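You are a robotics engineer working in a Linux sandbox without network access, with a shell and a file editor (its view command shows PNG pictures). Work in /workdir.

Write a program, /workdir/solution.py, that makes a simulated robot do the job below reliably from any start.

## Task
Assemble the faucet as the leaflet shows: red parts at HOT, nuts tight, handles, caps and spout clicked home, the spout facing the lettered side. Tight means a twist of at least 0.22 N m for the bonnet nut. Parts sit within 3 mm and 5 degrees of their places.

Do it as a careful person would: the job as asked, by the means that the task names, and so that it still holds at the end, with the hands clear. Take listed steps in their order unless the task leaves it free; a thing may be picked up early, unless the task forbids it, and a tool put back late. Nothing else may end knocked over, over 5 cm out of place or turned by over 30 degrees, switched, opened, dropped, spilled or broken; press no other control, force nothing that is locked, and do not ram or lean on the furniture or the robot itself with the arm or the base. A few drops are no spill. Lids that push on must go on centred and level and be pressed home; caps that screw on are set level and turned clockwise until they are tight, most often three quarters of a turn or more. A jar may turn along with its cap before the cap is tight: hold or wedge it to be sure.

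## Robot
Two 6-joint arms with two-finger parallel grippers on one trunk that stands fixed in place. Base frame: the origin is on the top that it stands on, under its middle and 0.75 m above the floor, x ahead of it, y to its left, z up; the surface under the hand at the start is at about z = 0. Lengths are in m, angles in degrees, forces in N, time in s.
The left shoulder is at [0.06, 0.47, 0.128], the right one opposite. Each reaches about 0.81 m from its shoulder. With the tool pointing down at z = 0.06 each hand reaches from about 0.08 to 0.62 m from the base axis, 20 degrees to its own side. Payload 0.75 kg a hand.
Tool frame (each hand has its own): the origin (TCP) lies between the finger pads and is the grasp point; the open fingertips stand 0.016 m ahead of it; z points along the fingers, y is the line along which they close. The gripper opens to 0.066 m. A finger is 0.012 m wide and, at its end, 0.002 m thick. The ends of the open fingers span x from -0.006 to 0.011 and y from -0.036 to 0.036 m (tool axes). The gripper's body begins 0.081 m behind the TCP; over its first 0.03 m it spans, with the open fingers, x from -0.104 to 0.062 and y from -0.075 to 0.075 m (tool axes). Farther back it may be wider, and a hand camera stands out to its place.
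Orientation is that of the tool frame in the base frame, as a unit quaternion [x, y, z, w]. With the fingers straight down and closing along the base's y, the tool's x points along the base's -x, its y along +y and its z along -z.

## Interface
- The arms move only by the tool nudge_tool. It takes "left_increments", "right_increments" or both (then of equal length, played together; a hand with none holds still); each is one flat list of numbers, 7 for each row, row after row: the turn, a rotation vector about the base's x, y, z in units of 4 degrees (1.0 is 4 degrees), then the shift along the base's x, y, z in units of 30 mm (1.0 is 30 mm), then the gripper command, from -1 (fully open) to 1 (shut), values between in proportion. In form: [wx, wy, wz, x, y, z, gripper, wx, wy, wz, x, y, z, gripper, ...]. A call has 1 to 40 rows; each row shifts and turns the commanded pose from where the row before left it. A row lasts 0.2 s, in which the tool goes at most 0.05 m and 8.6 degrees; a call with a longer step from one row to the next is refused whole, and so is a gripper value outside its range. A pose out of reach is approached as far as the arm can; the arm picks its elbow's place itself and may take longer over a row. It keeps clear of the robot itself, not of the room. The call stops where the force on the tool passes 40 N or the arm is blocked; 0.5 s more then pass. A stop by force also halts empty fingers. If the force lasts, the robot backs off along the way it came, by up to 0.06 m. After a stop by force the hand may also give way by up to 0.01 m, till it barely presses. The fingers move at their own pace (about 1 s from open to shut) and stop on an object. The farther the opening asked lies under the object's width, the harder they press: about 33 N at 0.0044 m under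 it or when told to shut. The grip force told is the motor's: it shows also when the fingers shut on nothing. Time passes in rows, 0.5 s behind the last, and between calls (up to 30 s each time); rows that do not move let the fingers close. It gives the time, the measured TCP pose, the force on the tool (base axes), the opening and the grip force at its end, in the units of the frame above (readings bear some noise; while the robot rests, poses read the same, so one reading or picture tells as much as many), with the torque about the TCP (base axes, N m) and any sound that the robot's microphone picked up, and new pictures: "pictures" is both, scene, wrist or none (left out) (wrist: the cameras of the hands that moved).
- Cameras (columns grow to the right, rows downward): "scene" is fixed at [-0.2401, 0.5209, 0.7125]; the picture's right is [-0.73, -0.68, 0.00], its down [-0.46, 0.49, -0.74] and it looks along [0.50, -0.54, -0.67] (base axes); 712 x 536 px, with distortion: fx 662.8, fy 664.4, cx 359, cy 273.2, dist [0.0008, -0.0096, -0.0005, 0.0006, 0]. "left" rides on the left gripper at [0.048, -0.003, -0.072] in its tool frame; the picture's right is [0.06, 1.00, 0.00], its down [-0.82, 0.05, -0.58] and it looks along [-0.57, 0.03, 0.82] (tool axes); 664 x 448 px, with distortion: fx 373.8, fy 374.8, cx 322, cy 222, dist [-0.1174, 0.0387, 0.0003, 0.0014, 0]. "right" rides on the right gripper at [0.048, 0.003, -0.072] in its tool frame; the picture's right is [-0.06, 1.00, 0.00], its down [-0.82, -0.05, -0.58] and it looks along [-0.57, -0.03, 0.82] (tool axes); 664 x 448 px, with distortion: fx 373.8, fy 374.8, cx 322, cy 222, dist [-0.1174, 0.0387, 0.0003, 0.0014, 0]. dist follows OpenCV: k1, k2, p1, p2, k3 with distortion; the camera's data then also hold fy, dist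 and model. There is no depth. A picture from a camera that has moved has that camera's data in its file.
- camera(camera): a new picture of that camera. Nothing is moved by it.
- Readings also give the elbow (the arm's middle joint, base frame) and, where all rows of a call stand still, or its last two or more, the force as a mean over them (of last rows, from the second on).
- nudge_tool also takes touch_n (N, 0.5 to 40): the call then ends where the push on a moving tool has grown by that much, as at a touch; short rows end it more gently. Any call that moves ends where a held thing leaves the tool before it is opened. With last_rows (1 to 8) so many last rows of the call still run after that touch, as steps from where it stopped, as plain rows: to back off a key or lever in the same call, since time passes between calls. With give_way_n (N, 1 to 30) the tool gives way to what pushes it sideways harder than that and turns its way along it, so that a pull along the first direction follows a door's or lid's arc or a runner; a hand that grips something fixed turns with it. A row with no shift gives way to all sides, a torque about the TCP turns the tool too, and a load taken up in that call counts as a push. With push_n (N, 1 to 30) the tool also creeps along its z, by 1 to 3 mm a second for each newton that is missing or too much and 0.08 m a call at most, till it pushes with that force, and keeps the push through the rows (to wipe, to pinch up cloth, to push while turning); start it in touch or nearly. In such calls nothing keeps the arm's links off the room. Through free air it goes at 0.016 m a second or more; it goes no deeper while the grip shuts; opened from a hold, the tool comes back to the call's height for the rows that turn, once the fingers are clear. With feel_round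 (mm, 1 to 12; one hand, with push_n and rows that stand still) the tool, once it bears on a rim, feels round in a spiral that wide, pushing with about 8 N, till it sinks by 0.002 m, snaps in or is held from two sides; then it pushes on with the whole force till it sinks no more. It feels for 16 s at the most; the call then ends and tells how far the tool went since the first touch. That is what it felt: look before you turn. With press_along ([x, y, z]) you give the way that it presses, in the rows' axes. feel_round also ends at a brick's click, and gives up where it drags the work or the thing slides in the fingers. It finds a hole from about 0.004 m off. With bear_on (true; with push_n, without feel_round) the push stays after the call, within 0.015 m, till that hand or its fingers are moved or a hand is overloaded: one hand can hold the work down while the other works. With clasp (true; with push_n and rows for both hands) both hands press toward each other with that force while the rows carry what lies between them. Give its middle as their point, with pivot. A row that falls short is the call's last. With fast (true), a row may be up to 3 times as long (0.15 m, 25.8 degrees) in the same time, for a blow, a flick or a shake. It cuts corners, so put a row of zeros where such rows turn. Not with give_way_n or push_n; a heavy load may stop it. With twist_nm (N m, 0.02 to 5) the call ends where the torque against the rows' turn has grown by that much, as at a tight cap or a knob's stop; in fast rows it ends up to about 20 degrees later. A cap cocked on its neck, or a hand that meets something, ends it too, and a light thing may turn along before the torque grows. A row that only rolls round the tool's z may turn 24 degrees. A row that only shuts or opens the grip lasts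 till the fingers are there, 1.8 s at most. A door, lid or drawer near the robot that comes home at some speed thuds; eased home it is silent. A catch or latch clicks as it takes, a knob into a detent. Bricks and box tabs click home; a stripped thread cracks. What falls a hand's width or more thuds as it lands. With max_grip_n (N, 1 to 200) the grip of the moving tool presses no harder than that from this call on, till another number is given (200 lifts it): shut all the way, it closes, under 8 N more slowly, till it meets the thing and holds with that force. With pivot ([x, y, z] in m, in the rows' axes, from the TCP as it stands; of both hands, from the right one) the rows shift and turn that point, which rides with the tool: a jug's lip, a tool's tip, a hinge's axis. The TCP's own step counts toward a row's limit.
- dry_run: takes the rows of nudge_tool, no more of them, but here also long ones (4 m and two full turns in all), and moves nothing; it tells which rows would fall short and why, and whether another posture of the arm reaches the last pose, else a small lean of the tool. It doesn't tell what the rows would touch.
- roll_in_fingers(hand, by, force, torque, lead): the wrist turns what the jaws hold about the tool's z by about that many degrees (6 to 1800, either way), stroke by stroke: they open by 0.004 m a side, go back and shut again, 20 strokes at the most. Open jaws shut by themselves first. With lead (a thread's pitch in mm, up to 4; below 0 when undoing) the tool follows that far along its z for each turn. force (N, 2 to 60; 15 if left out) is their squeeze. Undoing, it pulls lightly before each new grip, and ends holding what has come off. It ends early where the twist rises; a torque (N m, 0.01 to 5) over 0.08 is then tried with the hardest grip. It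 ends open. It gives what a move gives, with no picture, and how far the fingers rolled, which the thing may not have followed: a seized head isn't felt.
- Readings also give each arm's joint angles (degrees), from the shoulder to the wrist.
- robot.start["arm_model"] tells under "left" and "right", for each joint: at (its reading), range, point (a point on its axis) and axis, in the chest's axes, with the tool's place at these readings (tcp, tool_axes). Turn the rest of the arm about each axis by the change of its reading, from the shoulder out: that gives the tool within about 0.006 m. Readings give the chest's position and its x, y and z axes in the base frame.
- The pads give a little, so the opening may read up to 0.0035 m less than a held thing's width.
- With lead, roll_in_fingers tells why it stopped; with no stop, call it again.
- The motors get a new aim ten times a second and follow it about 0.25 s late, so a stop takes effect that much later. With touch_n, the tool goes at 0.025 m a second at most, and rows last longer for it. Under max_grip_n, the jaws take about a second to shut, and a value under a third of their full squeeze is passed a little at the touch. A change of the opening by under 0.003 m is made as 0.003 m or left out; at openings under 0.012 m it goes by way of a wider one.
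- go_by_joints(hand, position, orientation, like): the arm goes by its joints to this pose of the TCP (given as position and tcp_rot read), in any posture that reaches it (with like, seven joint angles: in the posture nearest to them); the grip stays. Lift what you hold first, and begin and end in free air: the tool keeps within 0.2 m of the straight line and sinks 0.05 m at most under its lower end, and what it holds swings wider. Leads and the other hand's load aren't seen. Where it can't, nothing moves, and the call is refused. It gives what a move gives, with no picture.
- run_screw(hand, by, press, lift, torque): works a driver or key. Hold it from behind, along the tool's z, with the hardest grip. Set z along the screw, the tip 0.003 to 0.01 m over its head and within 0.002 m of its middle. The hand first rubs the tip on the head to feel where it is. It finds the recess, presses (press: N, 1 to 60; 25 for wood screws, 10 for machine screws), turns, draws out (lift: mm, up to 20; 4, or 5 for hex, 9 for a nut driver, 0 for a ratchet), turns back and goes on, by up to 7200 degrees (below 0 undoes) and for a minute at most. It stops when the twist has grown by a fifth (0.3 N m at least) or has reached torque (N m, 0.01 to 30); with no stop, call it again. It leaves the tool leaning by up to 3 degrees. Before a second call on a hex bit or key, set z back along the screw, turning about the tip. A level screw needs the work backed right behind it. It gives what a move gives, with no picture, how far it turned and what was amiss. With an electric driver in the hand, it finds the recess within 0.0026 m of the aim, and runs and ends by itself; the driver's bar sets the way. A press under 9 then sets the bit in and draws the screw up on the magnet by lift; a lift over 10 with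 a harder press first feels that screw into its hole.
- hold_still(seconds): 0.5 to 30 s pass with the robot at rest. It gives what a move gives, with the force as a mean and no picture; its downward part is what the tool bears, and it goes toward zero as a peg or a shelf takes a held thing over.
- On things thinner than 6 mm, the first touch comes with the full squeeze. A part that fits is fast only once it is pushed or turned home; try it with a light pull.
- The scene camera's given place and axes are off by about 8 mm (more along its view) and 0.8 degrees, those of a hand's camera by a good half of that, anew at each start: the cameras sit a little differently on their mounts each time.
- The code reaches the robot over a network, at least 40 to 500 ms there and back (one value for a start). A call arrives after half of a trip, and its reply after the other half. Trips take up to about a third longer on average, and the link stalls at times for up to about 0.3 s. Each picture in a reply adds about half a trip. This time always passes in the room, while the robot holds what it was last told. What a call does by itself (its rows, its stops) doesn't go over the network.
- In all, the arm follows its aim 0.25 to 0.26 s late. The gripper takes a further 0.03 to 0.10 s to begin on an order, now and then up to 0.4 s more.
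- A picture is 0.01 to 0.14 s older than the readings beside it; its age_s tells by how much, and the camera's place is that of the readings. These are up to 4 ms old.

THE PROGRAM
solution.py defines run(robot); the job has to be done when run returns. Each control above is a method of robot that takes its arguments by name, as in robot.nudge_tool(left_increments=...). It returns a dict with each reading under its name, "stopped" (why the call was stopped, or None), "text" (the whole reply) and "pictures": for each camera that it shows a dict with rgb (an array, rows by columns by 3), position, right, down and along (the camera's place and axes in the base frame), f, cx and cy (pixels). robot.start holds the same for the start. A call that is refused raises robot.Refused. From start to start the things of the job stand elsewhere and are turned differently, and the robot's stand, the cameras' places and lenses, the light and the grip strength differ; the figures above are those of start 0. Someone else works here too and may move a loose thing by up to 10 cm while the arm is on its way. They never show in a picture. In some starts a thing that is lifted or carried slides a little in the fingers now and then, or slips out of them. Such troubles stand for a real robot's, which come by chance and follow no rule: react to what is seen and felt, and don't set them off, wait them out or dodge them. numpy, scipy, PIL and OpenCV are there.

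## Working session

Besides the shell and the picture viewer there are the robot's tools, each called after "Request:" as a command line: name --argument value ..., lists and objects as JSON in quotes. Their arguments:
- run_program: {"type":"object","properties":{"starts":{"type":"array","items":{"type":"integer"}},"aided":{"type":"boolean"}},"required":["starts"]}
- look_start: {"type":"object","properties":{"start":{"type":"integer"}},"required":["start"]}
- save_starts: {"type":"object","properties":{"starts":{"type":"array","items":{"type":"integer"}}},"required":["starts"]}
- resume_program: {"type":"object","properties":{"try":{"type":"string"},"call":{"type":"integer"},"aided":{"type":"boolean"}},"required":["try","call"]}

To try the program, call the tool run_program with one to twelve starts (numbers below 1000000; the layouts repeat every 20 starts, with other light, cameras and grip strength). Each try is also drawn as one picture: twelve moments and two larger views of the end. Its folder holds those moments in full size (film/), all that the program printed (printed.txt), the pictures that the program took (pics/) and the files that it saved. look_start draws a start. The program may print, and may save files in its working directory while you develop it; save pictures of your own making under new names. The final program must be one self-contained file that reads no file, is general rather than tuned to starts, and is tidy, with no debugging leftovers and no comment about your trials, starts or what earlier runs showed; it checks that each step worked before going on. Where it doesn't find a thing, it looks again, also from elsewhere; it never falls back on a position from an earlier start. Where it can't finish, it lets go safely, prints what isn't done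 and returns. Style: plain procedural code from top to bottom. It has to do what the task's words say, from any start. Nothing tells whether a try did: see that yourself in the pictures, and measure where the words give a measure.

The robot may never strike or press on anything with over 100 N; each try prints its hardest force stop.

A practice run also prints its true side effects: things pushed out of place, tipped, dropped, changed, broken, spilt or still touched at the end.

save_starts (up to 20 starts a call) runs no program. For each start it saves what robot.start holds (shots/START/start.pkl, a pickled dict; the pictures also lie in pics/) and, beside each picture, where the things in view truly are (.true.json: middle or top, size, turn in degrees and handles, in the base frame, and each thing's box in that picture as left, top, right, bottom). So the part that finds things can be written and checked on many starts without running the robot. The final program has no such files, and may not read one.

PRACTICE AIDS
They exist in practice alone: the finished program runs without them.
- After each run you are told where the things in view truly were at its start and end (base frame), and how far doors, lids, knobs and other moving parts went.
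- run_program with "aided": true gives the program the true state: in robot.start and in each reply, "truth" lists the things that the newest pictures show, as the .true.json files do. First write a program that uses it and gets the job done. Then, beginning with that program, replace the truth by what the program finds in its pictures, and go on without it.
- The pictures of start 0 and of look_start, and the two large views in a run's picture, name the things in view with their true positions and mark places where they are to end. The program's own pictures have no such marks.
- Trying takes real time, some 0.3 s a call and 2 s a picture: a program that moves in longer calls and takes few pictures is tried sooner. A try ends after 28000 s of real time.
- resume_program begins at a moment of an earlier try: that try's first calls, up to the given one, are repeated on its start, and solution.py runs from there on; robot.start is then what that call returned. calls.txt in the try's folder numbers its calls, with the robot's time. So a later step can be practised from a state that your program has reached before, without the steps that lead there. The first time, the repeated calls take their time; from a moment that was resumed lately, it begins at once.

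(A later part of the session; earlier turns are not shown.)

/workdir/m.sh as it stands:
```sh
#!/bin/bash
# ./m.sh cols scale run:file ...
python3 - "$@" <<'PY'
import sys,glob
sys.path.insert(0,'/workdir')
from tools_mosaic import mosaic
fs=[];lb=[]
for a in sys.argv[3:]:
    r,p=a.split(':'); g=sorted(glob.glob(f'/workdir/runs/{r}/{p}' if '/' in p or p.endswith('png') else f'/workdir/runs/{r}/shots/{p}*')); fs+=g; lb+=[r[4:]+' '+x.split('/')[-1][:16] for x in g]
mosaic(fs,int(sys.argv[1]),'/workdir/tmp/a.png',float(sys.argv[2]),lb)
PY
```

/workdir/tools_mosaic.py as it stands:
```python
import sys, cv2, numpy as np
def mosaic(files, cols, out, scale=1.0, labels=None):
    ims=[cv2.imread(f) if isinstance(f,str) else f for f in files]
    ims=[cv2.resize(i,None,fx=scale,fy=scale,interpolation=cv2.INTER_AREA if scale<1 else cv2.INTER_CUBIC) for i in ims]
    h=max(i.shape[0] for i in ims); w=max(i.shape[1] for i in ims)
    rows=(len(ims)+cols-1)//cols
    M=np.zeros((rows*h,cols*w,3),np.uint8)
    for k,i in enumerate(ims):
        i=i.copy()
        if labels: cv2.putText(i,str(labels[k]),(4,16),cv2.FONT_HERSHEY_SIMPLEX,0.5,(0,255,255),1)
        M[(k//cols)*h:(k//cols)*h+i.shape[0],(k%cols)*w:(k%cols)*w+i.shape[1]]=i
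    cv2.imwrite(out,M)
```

```bash
cd /workdir && for d in runs/043_*; do echo "== $d"; grep -E "measure (red cap|blue cap|handle|spout)|RESULT (handle|spout)" $d/dev.txt | sed 's/\[[-0-9, ]*\] TRUTH/TRUTH/' | cut -c1-170 | grep -v cap; done
```

```text
== runs/043_start212
[617 t1382] measure handle 0.6 [ 0.54 -0.03  0.96  0.17 -0.76  0.95] TRUTH d[ 1.  -0.7 -0. ] tilt 0 yaw 91.0
[617 t1382] RESULT handle hot True 1.0 0.5 1.0
[670 t1473] measure handle 0.58 [ 0.42 -0.32  1.52  0.47 -0.16  1.68] TRUTH d[-0.  -0.3 -0. ] tilt 0 yaw -89.0
[670 t1473] RESULT handle cold True 1.5 0.8 1.7
[809 t1727] measure spout 0.67 [ 1.16 -0.1   3.08  0.01 -2.29  0.34] TRUTH d[-2.5  0.   0. ] tilt 2 yaw 0.0
[831 t1768] measure spout 0.58 [ 0.53 -0.01 -0.46 -0.08  0.21 -0.25] TRUTH d[ 0.5  1.  -0. ] tilt 0 yaw -1.0
[831 t1768] RESULT spout middle True -0.5 0.8 -0.3
== runs/043_start213
[1221 t3212] measure handle 0.63 [ 0.25 -0.31  1.38  0.29  0.08 -0.61] TRUTH d[-0.2  0.3 -0. ] tilt 0 yaw -90.0
[1221 t3212] RESULT handle hot True 1.4 0.2 -0.6
[1277 t3295] measure handle 0.66 [ 0.08  0.29  0.71  0.37 -0.1   0.65] TRUTH d[ 0.2  0.7 -0. ] tilt 0 yaw 90.0
[1277 t3295] RESULT handle cold True 0.7 0.3 0.6
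[1401 t3508] measure spout 0.61 [-0.18  0.67 -3.91  0.35  0.5  -0.95] TRUTH d[-0.5 -0.2  0. ] tilt 0 yaw 0.0
[1401 t3508] RESULT spout middle True -3.9 0.6 -0.9
== runs/043_start214
[601 t1205] measure handle 0.6 [ 0.2  -0.67  0.7   0.28 -0.05 -2.76] TRUTH d[ 1.2 -0.7  0. ] tilt 0 yaw 87.0
[601 t1205] RESULT handle hot True 0.7 0.3 -2.8
[657 t1278] measure handle 0.58 [ 0.31 -0.32  0.35 -0.39 -0.21  0.35] TRUTH d[-0.2 -0.3 -0. ] tilt 0 yaw 271.0
[657 t1278] RESULT handle cold True 0.4 0.4 0.4
[795 t1477] measure spout 0.61 [ 0.11  0.03 -0.4   0.33  0.19 -0.84] TRUTH d[ 0.5  0.2 -0. ] tilt 0 yaw 0.0
[795 t1477] RESULT spout middle True -0.4 0.4 -0.8
== runs/043_start215
[734 t1428] measure handle 0.57 [ 0.41 -0.35  1.07  0.52  0.08 -1.  ] TRUTH d[ 0.8  0.3 -0. ] tilt 0 yaw -2.0
[734 t1428] RESULT handle hot True 1.1 0.5 -1.0
[795 t1504] measure handle 0.53 [ 0.46 -0.1   0.7  -0.06 -0.   -0.94] TRUTH d[-0.8  0.7  0. ] tilt 0 yaw 179.0
[795 t1504] RESULT handle cold True 0.7 0.1 -0.9
[940 t1697] measure spout 0.65 [-0.44  0.2  -0.14  0.13  0.68 -1.26] TRUTH d[0.5 1.8 0. ] tilt 0 yaw -2.0
[940 t1697] RESULT spout middle True -0.1 0.8 -1.3
== runs/043_start216
[731 t1540] measure handle 0.6 [ 0.18 -0.38  0.7   0.16 -1.16 -0.9 ] TRUTH d[ 0.4 -0.1 -0. ] tilt 0 yaw -1.0
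[731 t1540] RESULT handle hot True 0.7 0.8 -0.9
[798 t1627] measure handle 0.57 [ 0.37 -1.21  0.61  0.03 -0.94  0.66] TRUTH d[-0.4  0.1  0. ] tilt 0 yaw 271.0
[831 t1665] measure handle 0.61 [ 0.21 -0.13  0.74  0.33 -0.02  1.11] TRUTH d[-0.4  0.1  0. ] tilt 0 yaw 271.0
[831 t1665] RESULT handle cold True 0.7 0.6 1.1
[975 t1880] measure spout 0.63 [-0.1  -0.18 -1.17 -0.22 -0.09  0.48] TRUTH d[ 0.2  0.1 -0. ] tilt 0 yaw 0.0
[975 t1880] RESULT spout middle True -1.2 0.3 0.5
== runs/043_start217
[709 t1659] measure handle 0.6 [ 0.09 -0.83  1.26  0.12  0.19 -1.5 ] TRUTH d[ 0.8  0.3 -0. ] tilt 0 yaw -2.0
[709 t1659] RESULT handle hot True 1.3 0.2 -1.5
[768 t1754] measure handle 0.6 [ 0.31 -0.55  0.69 -0.42  0.05 -1.26] TRUTH d[-0.8  0.7  0. ] tilt 0 yaw 179.0
[768 t1754] RESULT handle cold True 0.7 0.4 -1.3
[906 t2008] measure spout 0.68 [ 1.58 -0.19  2.06  0.37 -2.51  0.53] TRUTH d[-3.5 -0.2  0. ] tilt 2 yaw 0.0
[930 t2052] measure spout 0.66 [-0.03  0.08  0.45  0.25  0.34  0.91] TRUTH d[-0.5 -0.2  0. ] tilt 0 yaw 1.0
[930 t2052] RESULT spout middle True 0.5 0.5 0.9
== runs/043_start218
[721 t1317] measure handle 0.66 [ 0.4   0.06  1.54  0.65 -0.57 -0.75] TRUTH d[1.  0.3 2. ] tilt 0 yaw 270.0
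[751 t1357] measure handle 0.61 [ 0.86  0.48 -0.45 -0.4  -0.22 -0.48] TRUTH d[ 1.  -0.7 -0. ] tilt 0 yaw 270.0
[751 t1357] RESULT handle hot True -0.5 0.5 -0.5
[814 t1440] measure handle 0.61 [ 0.67 -0.89  0.06  0.52 -0.53  1.63] TRUTH d[-0.  -0.3  0. ] tilt 0 yaw 2.0
[842 t1473] measure handle 0.59 [ 0.62  0.36 -0.57  0.84 -0.45  1.78] TRUTH d[-0.  -0.3 -0. ] tilt 0 yaw 2.0
[842 t1473] RESULT handle cold True -0.6 0.9 1.8
[987 t1700] measure spout 0.45 [-0.49 -0.69  1.05  0.32 -0.4  -0.64] TRUTH d[ 0.5 -0.  -0. ] tilt 0 yaw 0.0
[987 t1700] RESULT spout middle True 1.0 0.4 -0.6
== runs/043_start219
[633 t1231] measure handle 0.64 [ 0.74 -0.07  0.8   0.28 -0.85  0.13] TRUTH d[-1.   0.3  0. ] tilt 0 yaw 91.0
[633 t1231] RESULT handle hot True 0.8 0.8 0.1
[683 t1294] measure handle 0.62 [ 0.09 -0.22  0.73  0.21 -0.07 -0.76] TRUTH d[ 1.   0.7 -0. ] tilt 0 yaw 89.0
[683 t1294] RESULT handle cold True 0.7 0.2 -0.8
[844 t1564] measure spout 0.71 [ -0.41   0.31   1.19   2.19  -1.44 119.95] TRUTH d[ 71.8 -42.5   0. ] tilt 2 yaw 120.0
[875 t1618] measure spout 0.75 [ 0.32 -0.19  1.36 -0.41 -2.2  -0.67] TRUTH d[-3.5  1.  -0. ] tilt 2 yaw 0.0
[893 t1648] measure spout 0.74 [ 0.52 -0.11  1.35 -0.54 -2.27 -0.61] TRUTH d[-3.5  1.   0. ] tilt 2 yaw 0.0
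[918 t1691] measure spout 0.65 [-1.19  0.43 -0.41  0.07  0.17 -2.19] TRUTH d[ 0.5  0.  -0. ] tilt 0 yaw 0.0
[918 t1691] RESULT spout middle True -0.4 0.2 -2.2
== runs/043_start221
[717 t1614] measure handle 0.59 [ 0.34 -0.62  2.29  0.15 -0.2  -1.04] TRUTH d[-0.2  0.3  2. ] tilt 0 yaw 179.0
[745 t1657] measure handle 0.56 [-0.33 -0.42  0.7   0.52 -0.49 -0.67] TRUTH d[-0.2  0.3  0. ] tilt 0 yaw 179.0
[745 t1657] RESULT handle hot True 0.7 0.7 -0.7
[799 t1743] measure handle 0.61 [ 0.71 -0.19  0.47 -0.49  0.29 -1.41] TRUTH d[-0.8  0.7  0. ] tilt 0 yaw 269.0
[799 t1743] RESULT handle cold True 0.5 0.6 -1.4
[937 t1978] measure spout 0.69 [-0.36  0.16  0.07  0.42  0.26 -3.16] TRUTH d[-0.5  1.8  0. ] tilt 0 yaw -2.0
[937 t1978] RESULT spout middle True 0.1 0.5 -3.2
== runs/043_start226
[600 t1105] measure handle 0.63 [ 0.98  0.26  0.13  0.42 -0.6   0.66] TRUTH d[-1.  -0.7  0. ] tilt 0 yaw 181.0
[600 t1105] RESULT handle hot True 0.1 0.5 0.7
[648 t1160] measure handle 0.59 [ 1.16  0.04 -0.59  0.43 -0.12  0.31] TRUTH d[ 0.  -0.3  0. ] tilt 0 yaw 91.0
[648 t1160] RESULT handle cold True -0.6 0.5 0.3
[833 t1418] measure spout 0.76 [ 0.05  0.09  1.77  2.76 -2.28 97.49] TRUTH d[ 52.7 -49.8  -0.5] tilt 2 yaw 97.0
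[858 t1463] measure spout 0.76 [-0.06  0.04  0.86 -0.78 -2.18  0.45] TRUTH d[-3.5 -0.   0. ] tilt 2 yaw 0.0
[886 t1499] measure spout 0.7 [-0.03  0.25  0.01 -0.34  0.47 -1.44] TRUTH d[-0.5  1.   0. ] tilt 0 yaw -1.0
[886 t1499] RESULT spout middle True 0.0 0.6 -1.4
== runs/043_start227
[665 t1198] measure handle 0.64 [ 0.3   0.02  0.61  0.1  -0.42  0.6 ] TRUTH d[-1.2  0.3  0. ] tilt 0 yaw -89.0
[665 t1198] RESULT handle hot True 0.6 0.4 0.6
[716 t1255] measure handle 0.66 [-0.18  0.03  0.73 -0.47  0.13 -1.21] TRUTH d[0.2 0.7 0. ] tilt 0 yaw 90.0
[716 t1255] RESULT handle cold True 0.7 0.5 -1.2
[1498 t2238] measure spout 0.64 [ 0.46 -0.43  1.76  0.51 -1.92  1.46] TRUTH d[-3.5 -3.1 -0. ] tilt 2 yaw 3.0
[1520 t2273] measure spout 0.65 [-0.12 -0.03 -0.24  0.64  0.4  -0.2 ] TRUTH d[-0.5 -2.2 -0. ] tilt 0 yaw 2.0
[1520 t2273] RESULT spout middle True -0.2 0.7 -0.2
== runs/043_start231
[645 t1201] measure handle 0.63 [-0.19 -0.74  2.65  0.43  0.01 -0.74] TRUTH d[-0.   0.3  2. ] tilt 0 yaw 89.0
[661 t1230] measure handle 0.6 [-0.47 -0.16  2.51  0.76  1.82 -1.2 ] TRUTH d[0.  0.3 2. ] tilt 0 yaw 89.0
[688 t1260] measure handle 0.63 [ 0.46 -0.75  1.   -0.08 -0.66 -1.82] TRUTH d[ 1.  -0.7 -0. ] tilt 0 yaw 89.0
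[688 t1260] RESULT handle hot True 1.0 0.6 -1.8
[747 t1336] measure handle 0.61 [ 0.36 -0.69  1.12 -0.06 -0.57 -0.77] TRUTH d[-0.  -0.3 -0. ] tilt 0 yaw 89.0
[747 t1336] RESULT handle cold True 1.1 0.6 -0.8
[879 t1504] measure spout 0.71 [0.11 0.03 0.32 0.07 0.26 0.56] TRUTH d[ 0.5 -1.  -0. ] tilt 0 yaw 1.0
[879 t1504] RESULT spout middle True 0.3 0.3 0.6
```

```bash
cd /workdir && for d in 213 215 226 231; do grep -E "measure (red cap|blue cap)|RESULT (red|blue) cap" runs/043_start$d/dev.txt | sed 's/\[[-0-9, ]*\] TRUTH/TRUTH/' | cut -c1-170; done; awk -F'[[ ]' '$2>=185 && $2<=800' runs/043_start213/dev.txt | grep -vE "sink|at grasp|shut |body|>>" | sed 's/np.float64//g' | cut -c1-230
```

```text
[1310 t3354] measure red cap 0.93 [ 0.43 -0.87  1.25  0.34 -0.37  0.  ] TRUTH d[-0.2  0.3 -0.5] tilt 0 yaw 134.0
[1310 t3354] RESULT red cap hot True 1.3 0.4 -0.0
[1348 t3417] measure blue cap 0.88 [-0.07 -0.62  0.43  0.54 -0.02 -0.  ] TRUTH d[ 0.2  0.7 -0.5] tilt 0 yaw 150.0
[1348 t3417] RESULT blue cap cold True 0.4 0.5 -0.0
[834 t1557] measure red cap 0.9 [-0.09 -0.03 -0.07 -0.1  -0.07  0.  ] TRUTH d[ 0.8  0.3 -0.5] tilt 0 yaw 184.0
[834 t1557] RESULT red cap hot True -0.1 0.1 0.0
[877 t1616] measure blue cap 0.89 [-0.04 -0.4   0.31  0.78  0.37 -0.  ] TRUTH d[-0.8  0.7 -0.5] tilt 0 yaw 49.0
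[877 t1616] RESULT blue cap cold True 0.3 0.9 0.0
[729 t1288] measure red cap 0.93 [ 0.34 -0.2  -0.54 -0.05 -0.47  0.  ] TRUTH d[-1.  -0.7 -0.5] tilt 0 yaw 248.0
[729 t1288] RESULT red cap hot True -0.5 0.1 0.0
[767 t1336] measure blue cap 0.87 [ 0.41 -0.29 -0.84  0.17 -0.39 -0.  ] TRUTH d[-0.  -0.3 -0.5] tilt 0 yaw 260.0
[767 t1336] RESULT blue cap cold True -0.8 0.2 -0.0
[784 t1384] measure red cap 0.92 [-0.04 -0.32 -0.08  0.22 -0.02 -0.  ] TRUTH d[ 1.  -0.7 -0.5] tilt 0 yaw 4.0
[784 t1384] RESULT red cap hot True -0.1 0.3 -0.0
[823 t1434] measure blue cap 0.89 [-0.85 -0.61  0.8   0.56 -0.44 -0.  ] TRUTH d[-0.  -0.3 -0.5] tilt 0 yaw 205.0
[823 t1434] RESULT blue cap cold True 0.8 0.7 -0.0
[188 t373] held 0.66 firm [-0.48  0.02 -0.06  0.02  0.06  0.01] [32, 24, 19, 24, 22] F[-0.5  0.3 -2.4] M[-0.06 -0.08  0.  ] w36.9 g32.1 TRUTH d[3.3 2.1 0.2] tilt 0 vs 0
[189 t376] TROUBLE the nut slipped out of the fingers check_grip < send < play < travel < hover < seat
[191 t380] changes [[300.0, 244.0, 18.0], [292.0, 180.0, 18.0], [252.0, -128.0, 18.0]]
[197 t394] examine [300. 244.  18.] [('nut', (0.93), (0.74), array([317., 217.,  19.]), 4, 'TRUTH d[ 5.3 -0.9 -2.9] tilt 180')]
[197 t394] PLAN nut hot left 2.6 tilt 15 at [382. 237.  11.] to None
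[201 t405] refit nut 0.78 0.67 [ 0.72 -0.67 -2.01  0.    0.   -1.28] tilt 0 TRUTH d[ 4.7 -0.7 -0.8] tilt 0
[207 t413] held 0.48 firm [-0.33  0.04  0.37 -0.41 -1.21  0.04] [17, 7, 4, 8, 9] F[ 0.9  0.4 -3. ] M[-0.05 -0.06 -0.02] w36.9 g31.3 TRUTH d[ 5.   0.1 -0.5] tilt 0 vs 1
[209 t417] held 0.41 firm [-0.41  0.07  0.56 -0.07 -1.4   0.15] [12, -30, -19, -13, -3] F[-1.4  4.2 -1.2] M[-0.05 -0.05 -0.04] w36.9 g31.4 TRUTH d[1.  1.1 0.3] tilt 1 vs 0
[248 t480] rolled 180.0 3 [ 0.36 -0.79 -2.96  0.63  0.17  0.19] F[ 1.1 -1.7  0. ] M[0.13 0.04 0.  ] w56.0 g0.0
[251 t507] rolled 180.0 3 [-1.12  0.55 -8.5  -0.79  0.04  1.25] F[ 1.  -1.2  0.6] M[0.05 0.04 0.04] w65.7 g0.1
[259 t547] rolled 180.0 3 [ -0.52  -3.81 -12.42  -1.51  -1.07   1.08] F[ 0.6 -0.8  1. ] M[0.05 0.03 0.  ] w65.7 g0.0
[266 t584] rolled 180.0 4 [-0.44 -1.71 -6.41 -1.02 -0.43  1.6 ] F[-1.   1.4 -0.5] M[ 0.02  0.04 -0.02] w56.8 g0.1
[269 t606] rolled 180.0 3 [-0.16 -1.08  1.06  0.68 -0.16 -0.08] F[-0.1  0.4  0.4] M[0.06 0.01 0.  ] w57.0 g0.1
[273 t641] rolled 180.0 3 [  0.47  -2.12 -12.27  -0.44  -0.93  -9.93] F[ 0.3 -1.7  0.9] M[0.11 0.03 0.02] w65.9 g0.2
[289 t677] rolled 37.0 1 [ -0.57   0.59 -14.23  -0.99  -0.63  12.64] F[ 0.6 -0.7  0.8] M[ 0.02 -0.03  0.  ] w39.5 g0.0
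[297 t699] rolled 0.0 2 [ 0.07  0.54 -0.47  0.63 -0.13 -3.16] F[-1.   0.9 -0.6] M[-0.01  0.01  0.02] w57.0 g0.0
[306 t722] rolled 0.0 2 [ 0.14  2.48 -1.22  1.23  0.17 -7.21] F[ 0.6 -1.3  1.2] M[ 0.04  0.04 -0.01] w57.2 g0.0
[312 t734] measure nut 0.77 [-0.37  0.35  0.95  0.6   0.03 -0.  ] [90, 94, 93, -18, -39, -33] TRUTH d[-1.  -0.7  0. ] tilt 0 yaw 122.0
[312 t734] RESULT nut hot False 1.0 0.6 0.0
[312 t734] CHECKPOINT step3 312
[314 t737] PLAN nut cold left 9.8 tilt 6 at [318. 217.  11.] to [192.   0.   0.]
[318 t747] refit nut 0.56 0.5 [-0.35 -0.74 -0.55  2.85  3.48 -2.19] tilt 0 TRUTH d[ 0.5 -0.8 -2.9] tilt 180
[324 t756] held 0.37 firm [-0.01 -0.    0.55 -0.11 -0.6  -0.01] [8, -10, -9, -11, -8] F[ 0.  -0.1 -2.9] M[-0.04 -0.11  0.02] w36.7 g31.1 TRUTH d[ 0.1 -0.3 -2.3] tilt 180 vs 1
[326 t763] held 0.35 firm [-0.01 -0.05  0.24 -0.21 -0.49 -0.05] [6, -12, -6, -13, -4] F[-0.1 -0.8  0.6] M[ 0.05  0.04 -0.04] w36.7 g31.8 TRUTH d[-0.2  0.7 -1.6] tilt 179 vs 0
[329 t768] down [-0.83  2.17  1.84  0.26  0.18 -0.21] F[0.1 2.  0.2] M[-0.07 -0.03  0.  ] w36.7 g31.9
[332 t772] PLAN nut cold right 1.4 tilt 10 at [192.   0.   0.] to None
[337 t791] refit nut 0.74 0.72 [  -0.64    5.55   15.69   -6.76 -179.87    0.  ] tilt 180 TRUTH d[-1.2 -3.  -0.2] tilt 180
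[337 t791] PLAN nut cold left 38.4 tilt 30 at [191.   6.  16.] to [336. 206.  27.]
[343 t824] refit nut 0.55 0.49 [ -0.96  -2.27 -14.6  176.82 -33.69  -0.  ] tilt 0 TRUTH d[-0.2 -0.7 -1.6] tilt 180
[343 t824] PLAN nut cold right 1.5 tilt 10 at [190.   3.   1.] to None
[348 t845] refit nut 0.7 0.67 [   1.      2.28   14.39 -178.49  -23.3     0.  ] tilt 180 TRUTH d[-1.2 -3.  -0. ] tilt 180
[348 t845] PLAN nut cold left 38.9 tilt 30 at [191.   6.  15.] to [336. 206.  27.]
[353 t865] refit nut 0.49 0.5 [ -0.64  -2.08 -15.4  -53.45 171.88  -0.01] tilt 0 TRUTH d[-0.6 -0.9 -0.6] tilt 180
[353 t865] PLAN nut cold right 1.4 tilt 10 at [191.   3.   0.] to None
[358 t886] refit nut 0.71 0.65 [   0.76    2.06   15.87   29.13 -177.63    0.01] tilt 180 TRUTH d[-1.4 -3.  -0.5] tilt 180
[358 t886] PLAN nut cold left 38.4 tilt 30 at [192.   6.  16.] to [336. 206.  27.]
[364 t918] refit nut 0.56 0.33 [  0.24  -2.67   0.23  -2.89   7.84 -87.56] tilt 172 TRUTH d[-0.6 -0.7 -0.8] tilt 180
[372 t929] held 0.53 LOOSE [ 1.25  0.04 -6.32  0.03  1.75 -0.54] [-4, -5, 2, -8, -12] F[ 0.5 -0.7 -2.9] M[-0.07 -0.02  0.01] w37.2 g31.9 TRUTH d[-0.9  0.3 -6. ] tilt 180 vs 173
[373 t938] TROUBLE the nut slipped out of the fingers check_grip < send < play < travel < put_down < fetch
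[375 t943] changes [[300.0, 244.0, 18.0], [260.0, 132.0, 18.0], [316.0, 84.0, 18.0]]
[381 t957] examine [300. 244.  18.] [('nut', (0.57), (0.78), array([284.,  99.,  11.]), 4, 'TRUTH d[ 1.  -3.6 -4. ] tilt 180'), ('nut', (0.22), (0.57), array([208., 159.,  20.]), 108, 'TRUTH d[ 76.4 -64.5 -12.8] tilt 180')]
[381 t957] PLAN nut cold left 10.1 tilt 14 at [284.  98.   4.] to [192.   0.   0.]
[385 t968] refit nut 0.6 0.55 [ 1.2  -2.53 -2.67  2.1  -0.71 -2.37] tilt 3 TRUTH d[-0.2 -0.8 -1.4] tilt 180
[391 t977] held 0.3 firm [-0.66  0.06  0.23  0.32  0.75  0.14] [3, -14, -10, -11, -14] F[ 0.  -0.3 -2.3] M[-0.08 -0.06 -0.01] w36.9 g31.8 TRUTH d[-0.6 -0.3 -1.6] tilt 180 vs 2
[393 t983] held 0.34 firm [-1.    0.01  0.56  0.37  0.94  0.22] [5, -28, -18, -17, -7] F[-0.2 -0.6  0.6] M[ 0.1   0.   -0.05] w36.9 g32.2 TRUTH d[-0.6  0.2 -0.8] tilt 176 vs 5
[396 t988] down [ 0.46 -0.94  0.4  -0.47 -0.06 -0.21] F[-0.4  0.2 -0.4] M[-0.13  0.01  0.01] w36.9 g31.5
[399 t993] PLAN nut cold right 1.4 tilt 10 at [192.   0.   0.] to None
[404 t1014] refit nut 0.69 0.71 [   1.39    2.37   15.77   -2.34 -179.98    0.  ] tilt 180 TRUTH d[-1.2 -2.8 -0.3] tilt 180
[404 t1014] PLAN nut cold left 38.9 tilt 30 at [193.   2.  16.] to [336. 206.  27.]
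[409 t1035] refit nut 0.52 0.56 [ -0.76  -1.95 -15.25  45.94 173.48   5.93] tilt 4 TRUTH d[-0.2 -0.3 -1.1] tilt 180
[409 t1035] PLAN nut cold right 1.5 tilt 12 at [193.   0.   1.] to None
[414 t1056] refit nut 0.71 0.72 [  0.75   1.7   15.2  141.76 107.56   5.06] tilt 180 TRUTH d[-1.2 -2.5 -0.3] tilt 180
[414 t1056] PLAN nut cold left 38.9 tilt 30 at [193.   2.  16.] to [336. 206.  27.]
[419 t1077] refit nut 0.47 0.5 [ -0.87  -2.06 -15.78  44.6  174.39  -0.01] tilt 0 TRUTH d[-0.3 -0.5 -0.5] tilt 180
[419 t1077] PLAN nut cold right 1.3 tilt 10 at [193.   0.  -0.] to None
[424 t1098] refit nut 0.71 0.55 [   1.82    2.68   15.58  -98.25 -146.32    8.38] tilt 174 TRUTH d[-1.3 -2.8 -0.1] tilt 180
[424 t1098] PLAN nut cold left 40.7 tilt 32 at [194.   3.  16.] to [336. 206.  27.]
[429 t1120] refit nut 0.51 0.54 [  -1.26   -2.29  -14.76 -170.38   27.39    5.48] tilt 4 TRUTH d[-0.5 -0.4 -1.3] tilt 180
[429 t1120] PLAN nut cold right 1.5 tilt 9 at [193.   0.   1.] to None
[434 t1136] refit nut 0.43 0.4 [  1.3    2.58  -7.72   6.11   1.23 -87.11] tilt 7 TRUTH d[-1.2 -3.1  6.5] tilt 180
[438 t1142] TROUBLE the fingers do not get round the nut close_on < take < fetch < mount < attempt
[440 t1144] PLAN nut cold right 1.9 tilt 10 at [194.   3.  -7.] to None
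[445 t1161] refit nut 0.66 0.68 [  -1.     -0.64   23.01 -123.46 -126.38   -9.93] tilt 180 TRUTH d[-1.2 -2.8 -0.6] tilt 180
[445 t1161] PLAN nut cold left 39.7 tilt 30 at [193.   2.  16.] to [336. 206.  27.]
[450 t1183] refit nut 0.48 0.52 [ -0.99  -2.32 -15.87  67.17 166.99  -0.01] tilt 0 TRUTH d[-0.2 -0.5 -0.7] tilt 180
[450 t1183] PLAN nut cold right 1.4 tilt 10 at [192.   0.   0.] to None
[455 t1204] refit nut 0.72 0.72 [   0.83    2.28   15.89 -140.89  112.02   -0.01] tilt 180 TRUTH d[-1.  -2.7 -0.6] tilt 180
[455 t1204] PLAN nut cold left 39.0 tilt 30 at [193.   2.  16.] to [336. 206.  27.]
[460 t1224] refit nut 0.48 0.49 [ -0.49  -2.45 -16.1   48.37 173.38  -0.01] tilt 0 TRUTH d[-0.5 -0.3 -0.5] tilt 180
[460 t1224] PLAN nut cold right 1.4 tilt 10 at [193.  -0.  -0.] to None
[465 t1245] refit nut 0.71 0.73 [   0.72    2.41   15.91 -172.27   52.16   -0.  ] tilt 180 TRUTH d[-1.2 -2.7 -0.4] tilt 180
[465 t1245] PLAN nut cold left 39.5 tilt 30 at [193.   2.  16.] to [336. 206.  27.]
[470 t1266] refit nut 0.47 0.5 [ -1.19  -2.34 -16.03  61.29 169.24  -0.01] tilt 0 TRUTH d[-0.1 -0.4 -0.4] tilt 180
[470 t1266] PLAN nut cold right 1.3 tilt 10 at [192.  -0.  -0.] to None
[475 t1286] refit nut 0.68 0.67 [   1.02    2.37   15.81 -179.79   -8.5     0.  ] tilt 180 TRUTH d[-1.1 -2.7 -0.2] tilt 180
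[475 t1286] PLAN nut cold left 38.9 tilt 30 at [193.   2.  16.] to [336. 206.  27.]
[480 t1307] refit nut 0.49 0.45 [ -0.64  -2.12 -15.23  47.42 173.64  -0.01] tilt 0 TRUTH d[-0.4 -0.6 -1. ] tilt 180
[480 t1307] PLAN nut cold right 1.3 tilt 10 at [193.   0.   0.] to None
[485 t1328] refit nut 0.7 0.68 [   0.74    2.26   15.41 -179.98    2.53   -0.  ] tilt 180 TRUTH d[-1.2 -2.9 -0.4] tilt 180
[485 t1328] PLAN nut cold left 39.1 tilt 30 at [193.   2.  16.] to [336. 206.  27.]
[490 t1349] refit nut 0.49 0.54 [  -0.48   -1.9   -15.09 -163.85   64.07   -0.99] tilt 4 TRUTH d[-0.4 -0.5 -1.3] tilt 180
[490 t1349] PLAN nut cold right 1.7 tilt 11 at [193.   1.   1.] to None
[495 t1370] refit nut 0.73 0.71 [   0.19    1.85   14.79  -32.61 -175.5    -6.04] tilt 180 TRUTH d[-0.9 -2.8 -0.1] tilt 180
[495 t1370] PLAN nut cold left 39.1 tilt 30 at [193.   2.  16.] to [336. 206.  27.]
[500 t1391] refit nut 0.52 0.58 [  -0.05   -2.06  -14.75 -166.2    57.     -1.61] tilt 4 TRUTH d[-0.5 -0.2 -1.3] tilt 180
[500 t1391] TROUBLE the nut cannot be brought to hand fetch < mount < attempt
[500 t1391] PLAN nut cold right 1.8 tilt 10 at [193.   0.   1.] to None
[505 t1412] refit nut 0.7 0.7 [   0.35    1.94   14.77   38.59 -172.54   -4.79] tilt 180 TRUTH d[-1.2 -2.7 -0.1] tilt 180
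[505 t1412] PLAN nut cold left 40.2 tilt 30 at [193.   2.  16.] to [324. 194.  27.]
[511 t1445] refit nut 0.5 0.45 [  -0.96   -2.19  -14.63  -60.51 -169.52    0.01] tilt 0 TRUTH d[-0.2 -0.5 -1.5] tilt 180
[511 t1445] PLAN nut cold right 1.3 tilt 10 at [192.   0.   1.] to None
[516 t1466] refit nut 0.72 0.7 [  0.87   2.32  14.9  172.2   52.41  -0.  ] tilt 180 TRUTH d[-1.1 -2.8 -0.4] tilt 180
[516 t1466] PLAN nut cold left 40.5 tilt 30 at [193.   2.  16.] to [324. 194.  27.]
[522 t1498] refit nut 0.5 0.48 [  -0.85   -2.15  -15.09   35.11 -176.54    0.  ] tilt 0 TRUTH d[-0.2 -0.7 -1.3] tilt 180
[522 t1498] PLAN nut cold right 1.3 tilt 10 at [192.   0.   1.] to None
[527 t1519] refit nut 0.73 0.71 [   0.59    2.25   14.68 -150.64   98.53   -0.  ] tilt 180 TRUTH d[-0.8 -2.9  0. ] tilt 180
[527 t1519] PLAN nut cold left 41.0 tilt 25 at [193.   3.  15.] to [324. 194.  27.]
[533 t1551] refit nut 0.49 0.19 [ 0.76 -2.78  1.97  7.42  2.97 68.2 ] tilt 172 TRUTH d[-0.7 -0.7 -2. ] tilt 180
[533 t1551] TROUBLE the nut is not where it was refit < approach < fetch < mount < attempt
[535 t1557] changes [[168.0, 20.0, 18.0], [300.0, 244.0, 18.0], [316.0, 84.0, 18.0]]
[541 t1573] examine [168.  20.  18.] [('nut', (0.76), (0.74), array([193.,   0.,  11.]), 5, 'TRUTH d[-0.7 -0.5 -3.6] tilt 180'), ('nut', (0.08), (0.1), array([289.,  93.,  22.]), 39, 'TRUTH d[ 21.4 -61.   50.3] tilt 0')]
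[541 t1573] PLAN nut cold right 2.4 tilt 10 at [193.  -1.   3.] to None
[546 t1591] refit nut 0.69 0.73 [   0.77    3.06   12.69 -120.55  127.55   -4.98] tilt 180 TRUTH d[-1.4 -2.9 -0.3] tilt 180
[546 t1591] PLAN nut cold left 42.2 tilt 10 at [194.   2.  16.] to [330. 200.  24.]
[551 t1610] refit nut 0.45 0.48 [  1.6   -2.41 -13.73 -26.95 165.47   0.08] tilt 12 TRUTH d[-1.3 -0.2 -2.4] tilt 180
[551 t1610] PLAN nut cold right 2.2 tilt 11 at [195.   0.   2.] to None
[557 t1632] refit nut 0.69 0.71 [  -2.19    2.21   13.58  118.6  -121.17   10.49] tilt 180 TRUTH d[-0.8 -2.6 -0.2] tilt 180
[557 t1632] PLAN nut cold left 42.2 tilt 10 at [193.   2.  16.] to [330. 200.  24.]
[562 t1653] refit nut 0.49 0.43 [ -0.42  -2.63 -13.56 -18.18 179.08  -0.  ] tilt 0 TRUTH d[-0.4 -0.  -2.6] tilt 180
[562 t1653] PLAN nut cold right 1.4 tilt 10 at [193.  -0.   2.] to None
[567 t1673] refit nut 0.72 0.7 [   0.89    2.66   13.87   98.37 -150.74    0.  ] tilt 180 TRUTH d[-1.2 -2.7 -0.5] tilt 180
[567 t1673] PLAN nut cold left 42.3 tilt 10 at [193.   2.  16.] to [330. 200.  24.]
[572 t1694] refit nut 0.5 0.44 [  -0.93   -2.64  -14.2  -158.33   85.61   -0.  ] tilt 0 TRUTH d[-0.3 -0.  -2.3] tilt 180
[572 t1694] PLAN nut cold right 1.3 tilt 10 at [193.  -0.   2.] to None
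[577 t1714] refit nut 0.71 0.69 [   0.79    2.86   14.05  136.49 -117.34    0.  ] tilt 180 TRUTH d[-1.1 -2.9 -0.3] tilt 180
[577 t1714] PLAN nut cold left 42.4 tilt 10 at [193.   2.  16.] to [330. 200.  24.]
[582 t1734] refit nut 0.55 0.51 [  -0.37   -2.96  -14.95  -26.31 -178.06    0.01] tilt 0 TRUTH d[-0.7  0.1 -1.4] tilt 180
[582 t1734] PLAN nut cold right 1.3 tilt 10 at [193.  -0.   1.] to None
[587 t1756] refit nut 0.73 0.69 [   0.28    2.88   15.11 -153.45  -94.09    0.01] tilt 180 TRUTH d[-1.  -2.8 -0.5] tilt 180
[587 t1756] PLAN nut cold left 42.3 tilt 10 at [193.   2.  16.] to [330. 200.  24.]
[592 t1776] refit nut 0.66 0.77 [ -0.06  -2.26  -0.24   2.48   6.33 144.32] tilt 175 TRUTH d[-0.5 -0.  -0.3] tilt 180
[599 t1786] held 0.43 firm [-0.03  0.01  0.41  0.1   0.66  0.06] [13, -6, 6, 5, -5] F[-0.6  0.6 -2.8] M[-0.05 -0.03  0.03] w37.0 g31.7 TRUTH d[-0.4  0.2  0.9] tilt 179 vs 175
[601 t1793] held 0.48 firm [-0.2   0.04  0.54  0.13  0.8   0.06] [17, 2, 11, 11, 1] F[ 0.7 -0.4 -0.7] M[ 0.05  0.04 -0.01] w37.0 g31.8 TRUTH d[ 0.4  0.2 -0.1] tilt 175 vs 179
[604 t1798] down [ 1.46 -0.32  0.34  0.06  0.    0.11] F[ 1.  -0.5  0.9] M[-0.14 -0.14  0.03] w37.0 g31.4
[607 t1802] PLAN nut cold left 33.1 tilt 40 at [330. 200.  24.] to [384. 214.  27.]
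[611 t1817] refit nut 0.51 0.57 [   0.51    1.16  -14.28   -8.49 -178.68   -2.27] tilt 2 TRUTH d[-0.4 -0.3 -2.3] tilt 180
[611 t1817] PLAN nut cold left 9.9 tilt 9 at [331. 201.  10.] to [192.   0.   0.]
[615 t1828] refit nut 0.64 0.59 [ -0.23   0.27  14.77 149.31  97.23  -0.07] tilt 180 TRUTH d[-0.  -0.8 -1. ] tilt 180
[615 t1828] TROUBLE the nut cannot be brought to hand fetch < mount < attempt
[615 t1828] PLAN nut cold left 33.1 tilt 40 at [330. 201.  24.] to [384. 214.  27.]
[619 t1842] refit nut 0.6 0.53 [  -0.33   -0.03  -14.86   -5.58 -177.81   -2.21] tilt 3 TRUTH d[ 0.  -0.6 -2.2] tilt 180
[619 t1842] PLAN nut cold left 10.2 tilt 9 at [330. 201.  10.] to [192.   0.   0.]
[623 t1854] refit nut 0.59 0.62 [ -0.32  -0.91  14.69 -95.61 144.8    9.18] tilt 173 TRUTH d[ 0.3 -0.7 -0.9] tilt 180
[623 t1854] PLAN nut cold left 31.3 tilt 39 at [330. 200.  24.] to [384. 214.  27.]
[627 t1869] refit nut 0.47 0.54 [  0.55   0.8  -14.74 142.73 103.58   8.5 ] tilt 0 TRUTH d[ 0.1 -0.7 -2.1] tilt 180
[627 t1869] PLAN nut cold left 10.1 tilt 10 at [330. 201.  10.] to [192.   0.   0.]
[631 t1882] refit nut 0.54 0.48 [ 0.08  0.38  0.19 -0.   -0.   -0.39] tilt 0 TRUTH d[ 0.  -1.  -2.3] tilt 180
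[636 t1890] held 0.39 firm [-0.8  -0.01  0.89 -0.08 -0.82 -0.  ] [9, -26, -18, -16, -3] F[-1.2 -0.2 -2.2] M[-0.07 -0.05  0.02] w37.0 g32.3 TRUTH d[ 0.5 -0.6 -1.1] tilt 180 vs 1
[638 t1896] held 0.33 firm [-0.68 -0.03  0.77 -0.04 -0.41 -0.02] [5, -24, -15, -8, -10] F[ 1.  -0.8  1.3] M[ 0.09  0.01 -0.04] w37.0 g32.4 TRUTH d[-0.8  0.2 -0.6] tilt 176 vs 4
[641 t1900] down [-0.79  1.49  0.86  0.42 -0.07 -0.16] F[-0.3  3.1  0.5] M[-0.11 -0.02  0.02] w36.9 g32.0
[644 t1905] PLAN nut cold right 1.4 tilt 10 at [192.   0.   0.] to None
[649 t1927] refit nut 0.71 0.72 [ -0.86   4.08  15.97 164.85  72.28  -0.  ] tilt 180 TRUTH d[-1.  -2.5  1.5] tilt 179
[649 t1927] PLAN nut cold left 41.8 tilt 25 at [191.   4.  16.] to [324. 194.  27.]
[654 t1948] refit nut 0.49 0.5 [ -0.98  -1.81 -14.93  41.12 174.03   6.77] tilt 4 TRUTH d[ 0.3 -0.1  0.4] tilt 179
[654 t1948] PLAN nut cold right 1.9 tilt 11 at [190.   2.   1.] to None
[659 t1969] refit nut 0.67 0.65 [  0.86   1.7   14.55 149.74  95.55   5.96] tilt 180 TRUTH d[-0.8 -2.4  1.9] tilt 179
[659 t1969] PLAN nut cold left 41.7 tilt 25 at [191.   4.  16.] to [324. 194.  27.]
[664 t1990] refit nut 0.52 0.53 [ -0.55  -2.   -14.95  39.78 174.07   6.49] tilt 4 TRUTH d[0.  0.1 0.8] tilt 179
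[664 t1990] PLAN nut cold right 1.9 tilt 11 at [190.   2.   1.] to None
[669 t2012] refit nut 0.72 0.75 [  0.55   2.03  14.94 174.62  26.08   4.24] tilt 180 TRUTH d[-0.8 -2.4  1.9] tilt 179
[669 t2012] PLAN nut cold left 41.7 tilt 25 at [191.   4.  16.] to [324. 194.  27.]
[674 t2032] refit nut 0.47 0.48 [ -0.81  -1.99 -15.08 107.76 144.18  -0.01] tilt 0 TRUTH d[-0.  -0.4  0.9] tilt 179
[674 t2032] PLAN nut cold right 1.4 tilt 10 at [190.   2.   1.] to None
[679 t2053] refit nut 0.72 0.72 [   0.81    2.19   15.3  -176.01  -37.67    0.  ] tilt 180 TRUTH d[-0.8 -2.6  1.6] tilt 179
[679 t2053] PLAN nut cold left 41.2 tilt 35 at [191.   4.  16.] to [336. 206.  27.]
[684 t2074] refit nut 0.49 0.64 [ -1.01  -2.42 -15.48 -18.73 178.02   4.44] tilt 3 TRUTH d[0.3 0.2 1.1] tilt 179
[684 t2074] TROUBLE the nut cannot be brought to hand fetch < mount < attempt
[684 t2074] PLAN nut cold right 1.4 tilt 12 at [190.   2.   0.] to None
[689 t2095] refit nut 0.72 0.73 [  0.85   2.19  15.02 169.41 -51.31  -0.36] tilt 180 TRUTH d[-0.7 -2.4  2.1] tilt 179
[689 t2095] PLAN nut cold left 41.3 tilt 40 at [191.   4.  15.] to [324. 194.  27.]
[695 t2128] refit nut 0.55 0.56 [ -1.42  -2.7  -15.01 179.26  16.27  -0.  ] tilt 0 TRUTH d[0.7 0.3 1.1] tilt 179
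[695 t2128] PLAN nut cold right 1.4 tilt 10 at [189.   1.   0.] to None
[700 t2149] refit nut 0.7 0.68 [   1.64    2.78   15.4  -165.68  -70.36    0.  ] tilt 180 TRUTH d[-0.9 -2.5  1.7] tilt 179
[700 t2149] PLAN nut cold left 42.1 tilt 30 at [191.   4.  16.] to [324. 194.  27.]
[706 t2182] refit nut 0.53 0.45 [ -1.3   -2.26 -15.23 131.81 122.58  -0.01] tilt 0 TRUTH d[ 0.4 -0.2  0.9] tilt 179
[706 t2182] PLAN nut cold right 1.4 tilt 10 at [190.   2.   1.] to None
[711 t2202] refit nut 0.73 0.7 [   1.32    2.13   15.33 -141.61  111.12   -0.  ] tilt 180 TRUTH d[-0.9 -2.3  1.6] tilt 179
[711 t2202] PLAN nut cold left 42.0 tilt 35 at [191.   4.  16.] to [324. 194.  27.]
[717 t2235] refit nut 0.57 0.57 [ -1.25  -2.31 -15.47 179.06  18.3   -0.01] tilt 0 TRUTH d[ 0.3 -0.   1.1] tilt 179
[717 t2235] PLAN nut cold right 1.4 tilt 10 at [190.   2.   0.] to None
[722 t2255] refit nut 0.7 0.7 [   1.13    2.31   15.7  -130.58  123.89   -0.  ] tilt 180 TRUTH d[-0.8 -2.3  1.4] tilt 179
[722 t2255] PLAN nut cold left 42.1 tilt 30 at [191.   4.  16.] to [324. 194.  27.]
[728 t2287] refit nut 0.58 0.31 [  0.2   -2.7    0.57  -2.6    8.3  -90.07] tilt 172 TRUTH d[-0.  -0.1  0.7] tilt 179
[737 t2299] held 0.51 LOOSE [ 1.17  0.01 -5.98  0.02  0.62 -0.1 ] [-2, 1, 1, -21, -19] F[-0.3  0.2 -2.9] M[-0.07 -0.07  0.04] w37.0 g31.0 TRUTH d[-0.3 -0.  -7. ] tilt 178 vs 172
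[739 t2306] held 0.29 firm [-3.44 -0.19  0.45 -0.12 -0.69 -2.28] [3, -26, -26, -27, -23] F[ 0.  -1.2  0.5] M[0.08 0.01 0.08] w37.0 g30.8 TRUTH d[ 1.7  3.2 -2.7] tilt 103 vs 99
[742 t2310] down [-1.33  0.03  2.45  0.37  0.46 -0.19] F[-0.3  0.1  0.7] M[-0.11  0.03 -0.05] w37.0 g31.1
[745 t2314] PLAN nut cold left 17.7 tilt 45 at [324. 194.  27.] to [180. -72.   0.]
[749 t2328] refit nut 0.73 0.63 [-6.06  3.09  0.52 -0.85 -0.94 -7.65] tilt 90 TRUTH d[ 0.6  0.3 -0.8] tilt 90
[755 t2338] held 0.76 firm [0.35 0.08 0.09 0.03 0.2  0.14] [41, 29, 31, 2, 3] F[ 1.2 -0.1 -2.3] M[-0.01  0.01 -0.04] w36.9 g32.1 TRUTH d[ 0.3  0.  -0.7] tilt 90 vs 90
[757 t2347] held 0.76 firm [-0.05  0.01  0.24 -0.14 -0.23  0.16] [41, 24, 26, -3, -15] F[-0.2 -0.1  0.8] M[ 0.09  0.   -0.04] w36.9 g32.2 TRUTH d[-0.1  0.   0.1] tilt 9 vs 9
[760 t2353] down [ 0.84 -0.66 -0.94  0.34  0.33  0.97] F[ 0.2 -0.6  3.7] M[-0.2   0.06  0.06] w36.9 g32.5
[763 t2357] PLAN nut cold right 0.4 tilt 5 at [180. -72.   0.] to None
[768 t2373] refit nut 0.79 0.8 [-0.05  2.94 -0.38 -0.   -0.    2.61] tilt 0 TRUTH d[ 0.3 -2.5 -0.2] tilt 0
[775 t2383] TROUBLE the nut slipped out of the fingers check_grip < send < play < glide < take < fetch
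[777 t2387] changes [[300.0, 244.0, 18.0], [152.0, -52.0, 18.0], [252.0, -128.0, 18.0], [316.0, 84.0, 18.0]]
[783 t2401] examine [300. 244.  18.] [('nut', (1.24), (0.94), array([180., -66.,   9.]), 0, 'TRUTH d[ 0.6 -3.7 -1.5] tilt 0')]
[783 t2401] PLAN nut cold right 0.8 tilt 10 at [180. -66.   1.] to None
[788 t2418] refit nut 0.75 0.83 [ 0.52 -0.28 -1.13 -0.01 -0.    0.76] tilt 0 TRUTH d[ 0.1 -3.4 -0.4] tilt 0
[794 t2427] held 0.49 firm [-0.09 -0.03  0.16 -0.03  0.43  0.01] [18, 10, -18, -15, 8] F[-0.3  0.6 -2.6] M[ 0.06 -0.02  0.  ] w36.9 g31.6 TRUTH d[ 0.1 -3.7  0.2] tilt 0 vs 1
[796 t2433] held 0.41 firm [ 0.45  0.04  0.08  0.38 -1.21  0.03] [11, -18, -17, -14, -2] F[0.4 1.1 1.4] M[-0.08  0.03 -0.01] w36.9 g31.9 TRUTH d[ 2.  -0.3 -0.6] tilt 0 vs 2
```

```bash
cd /workdir && ./m.sh 4 0.75 043_start213:0318 043_start213:0337 043_start213:0343 043_start213:0324 043_start213:0209 043_start213:0611 043_start213:0201
```

```text
(no output)
```

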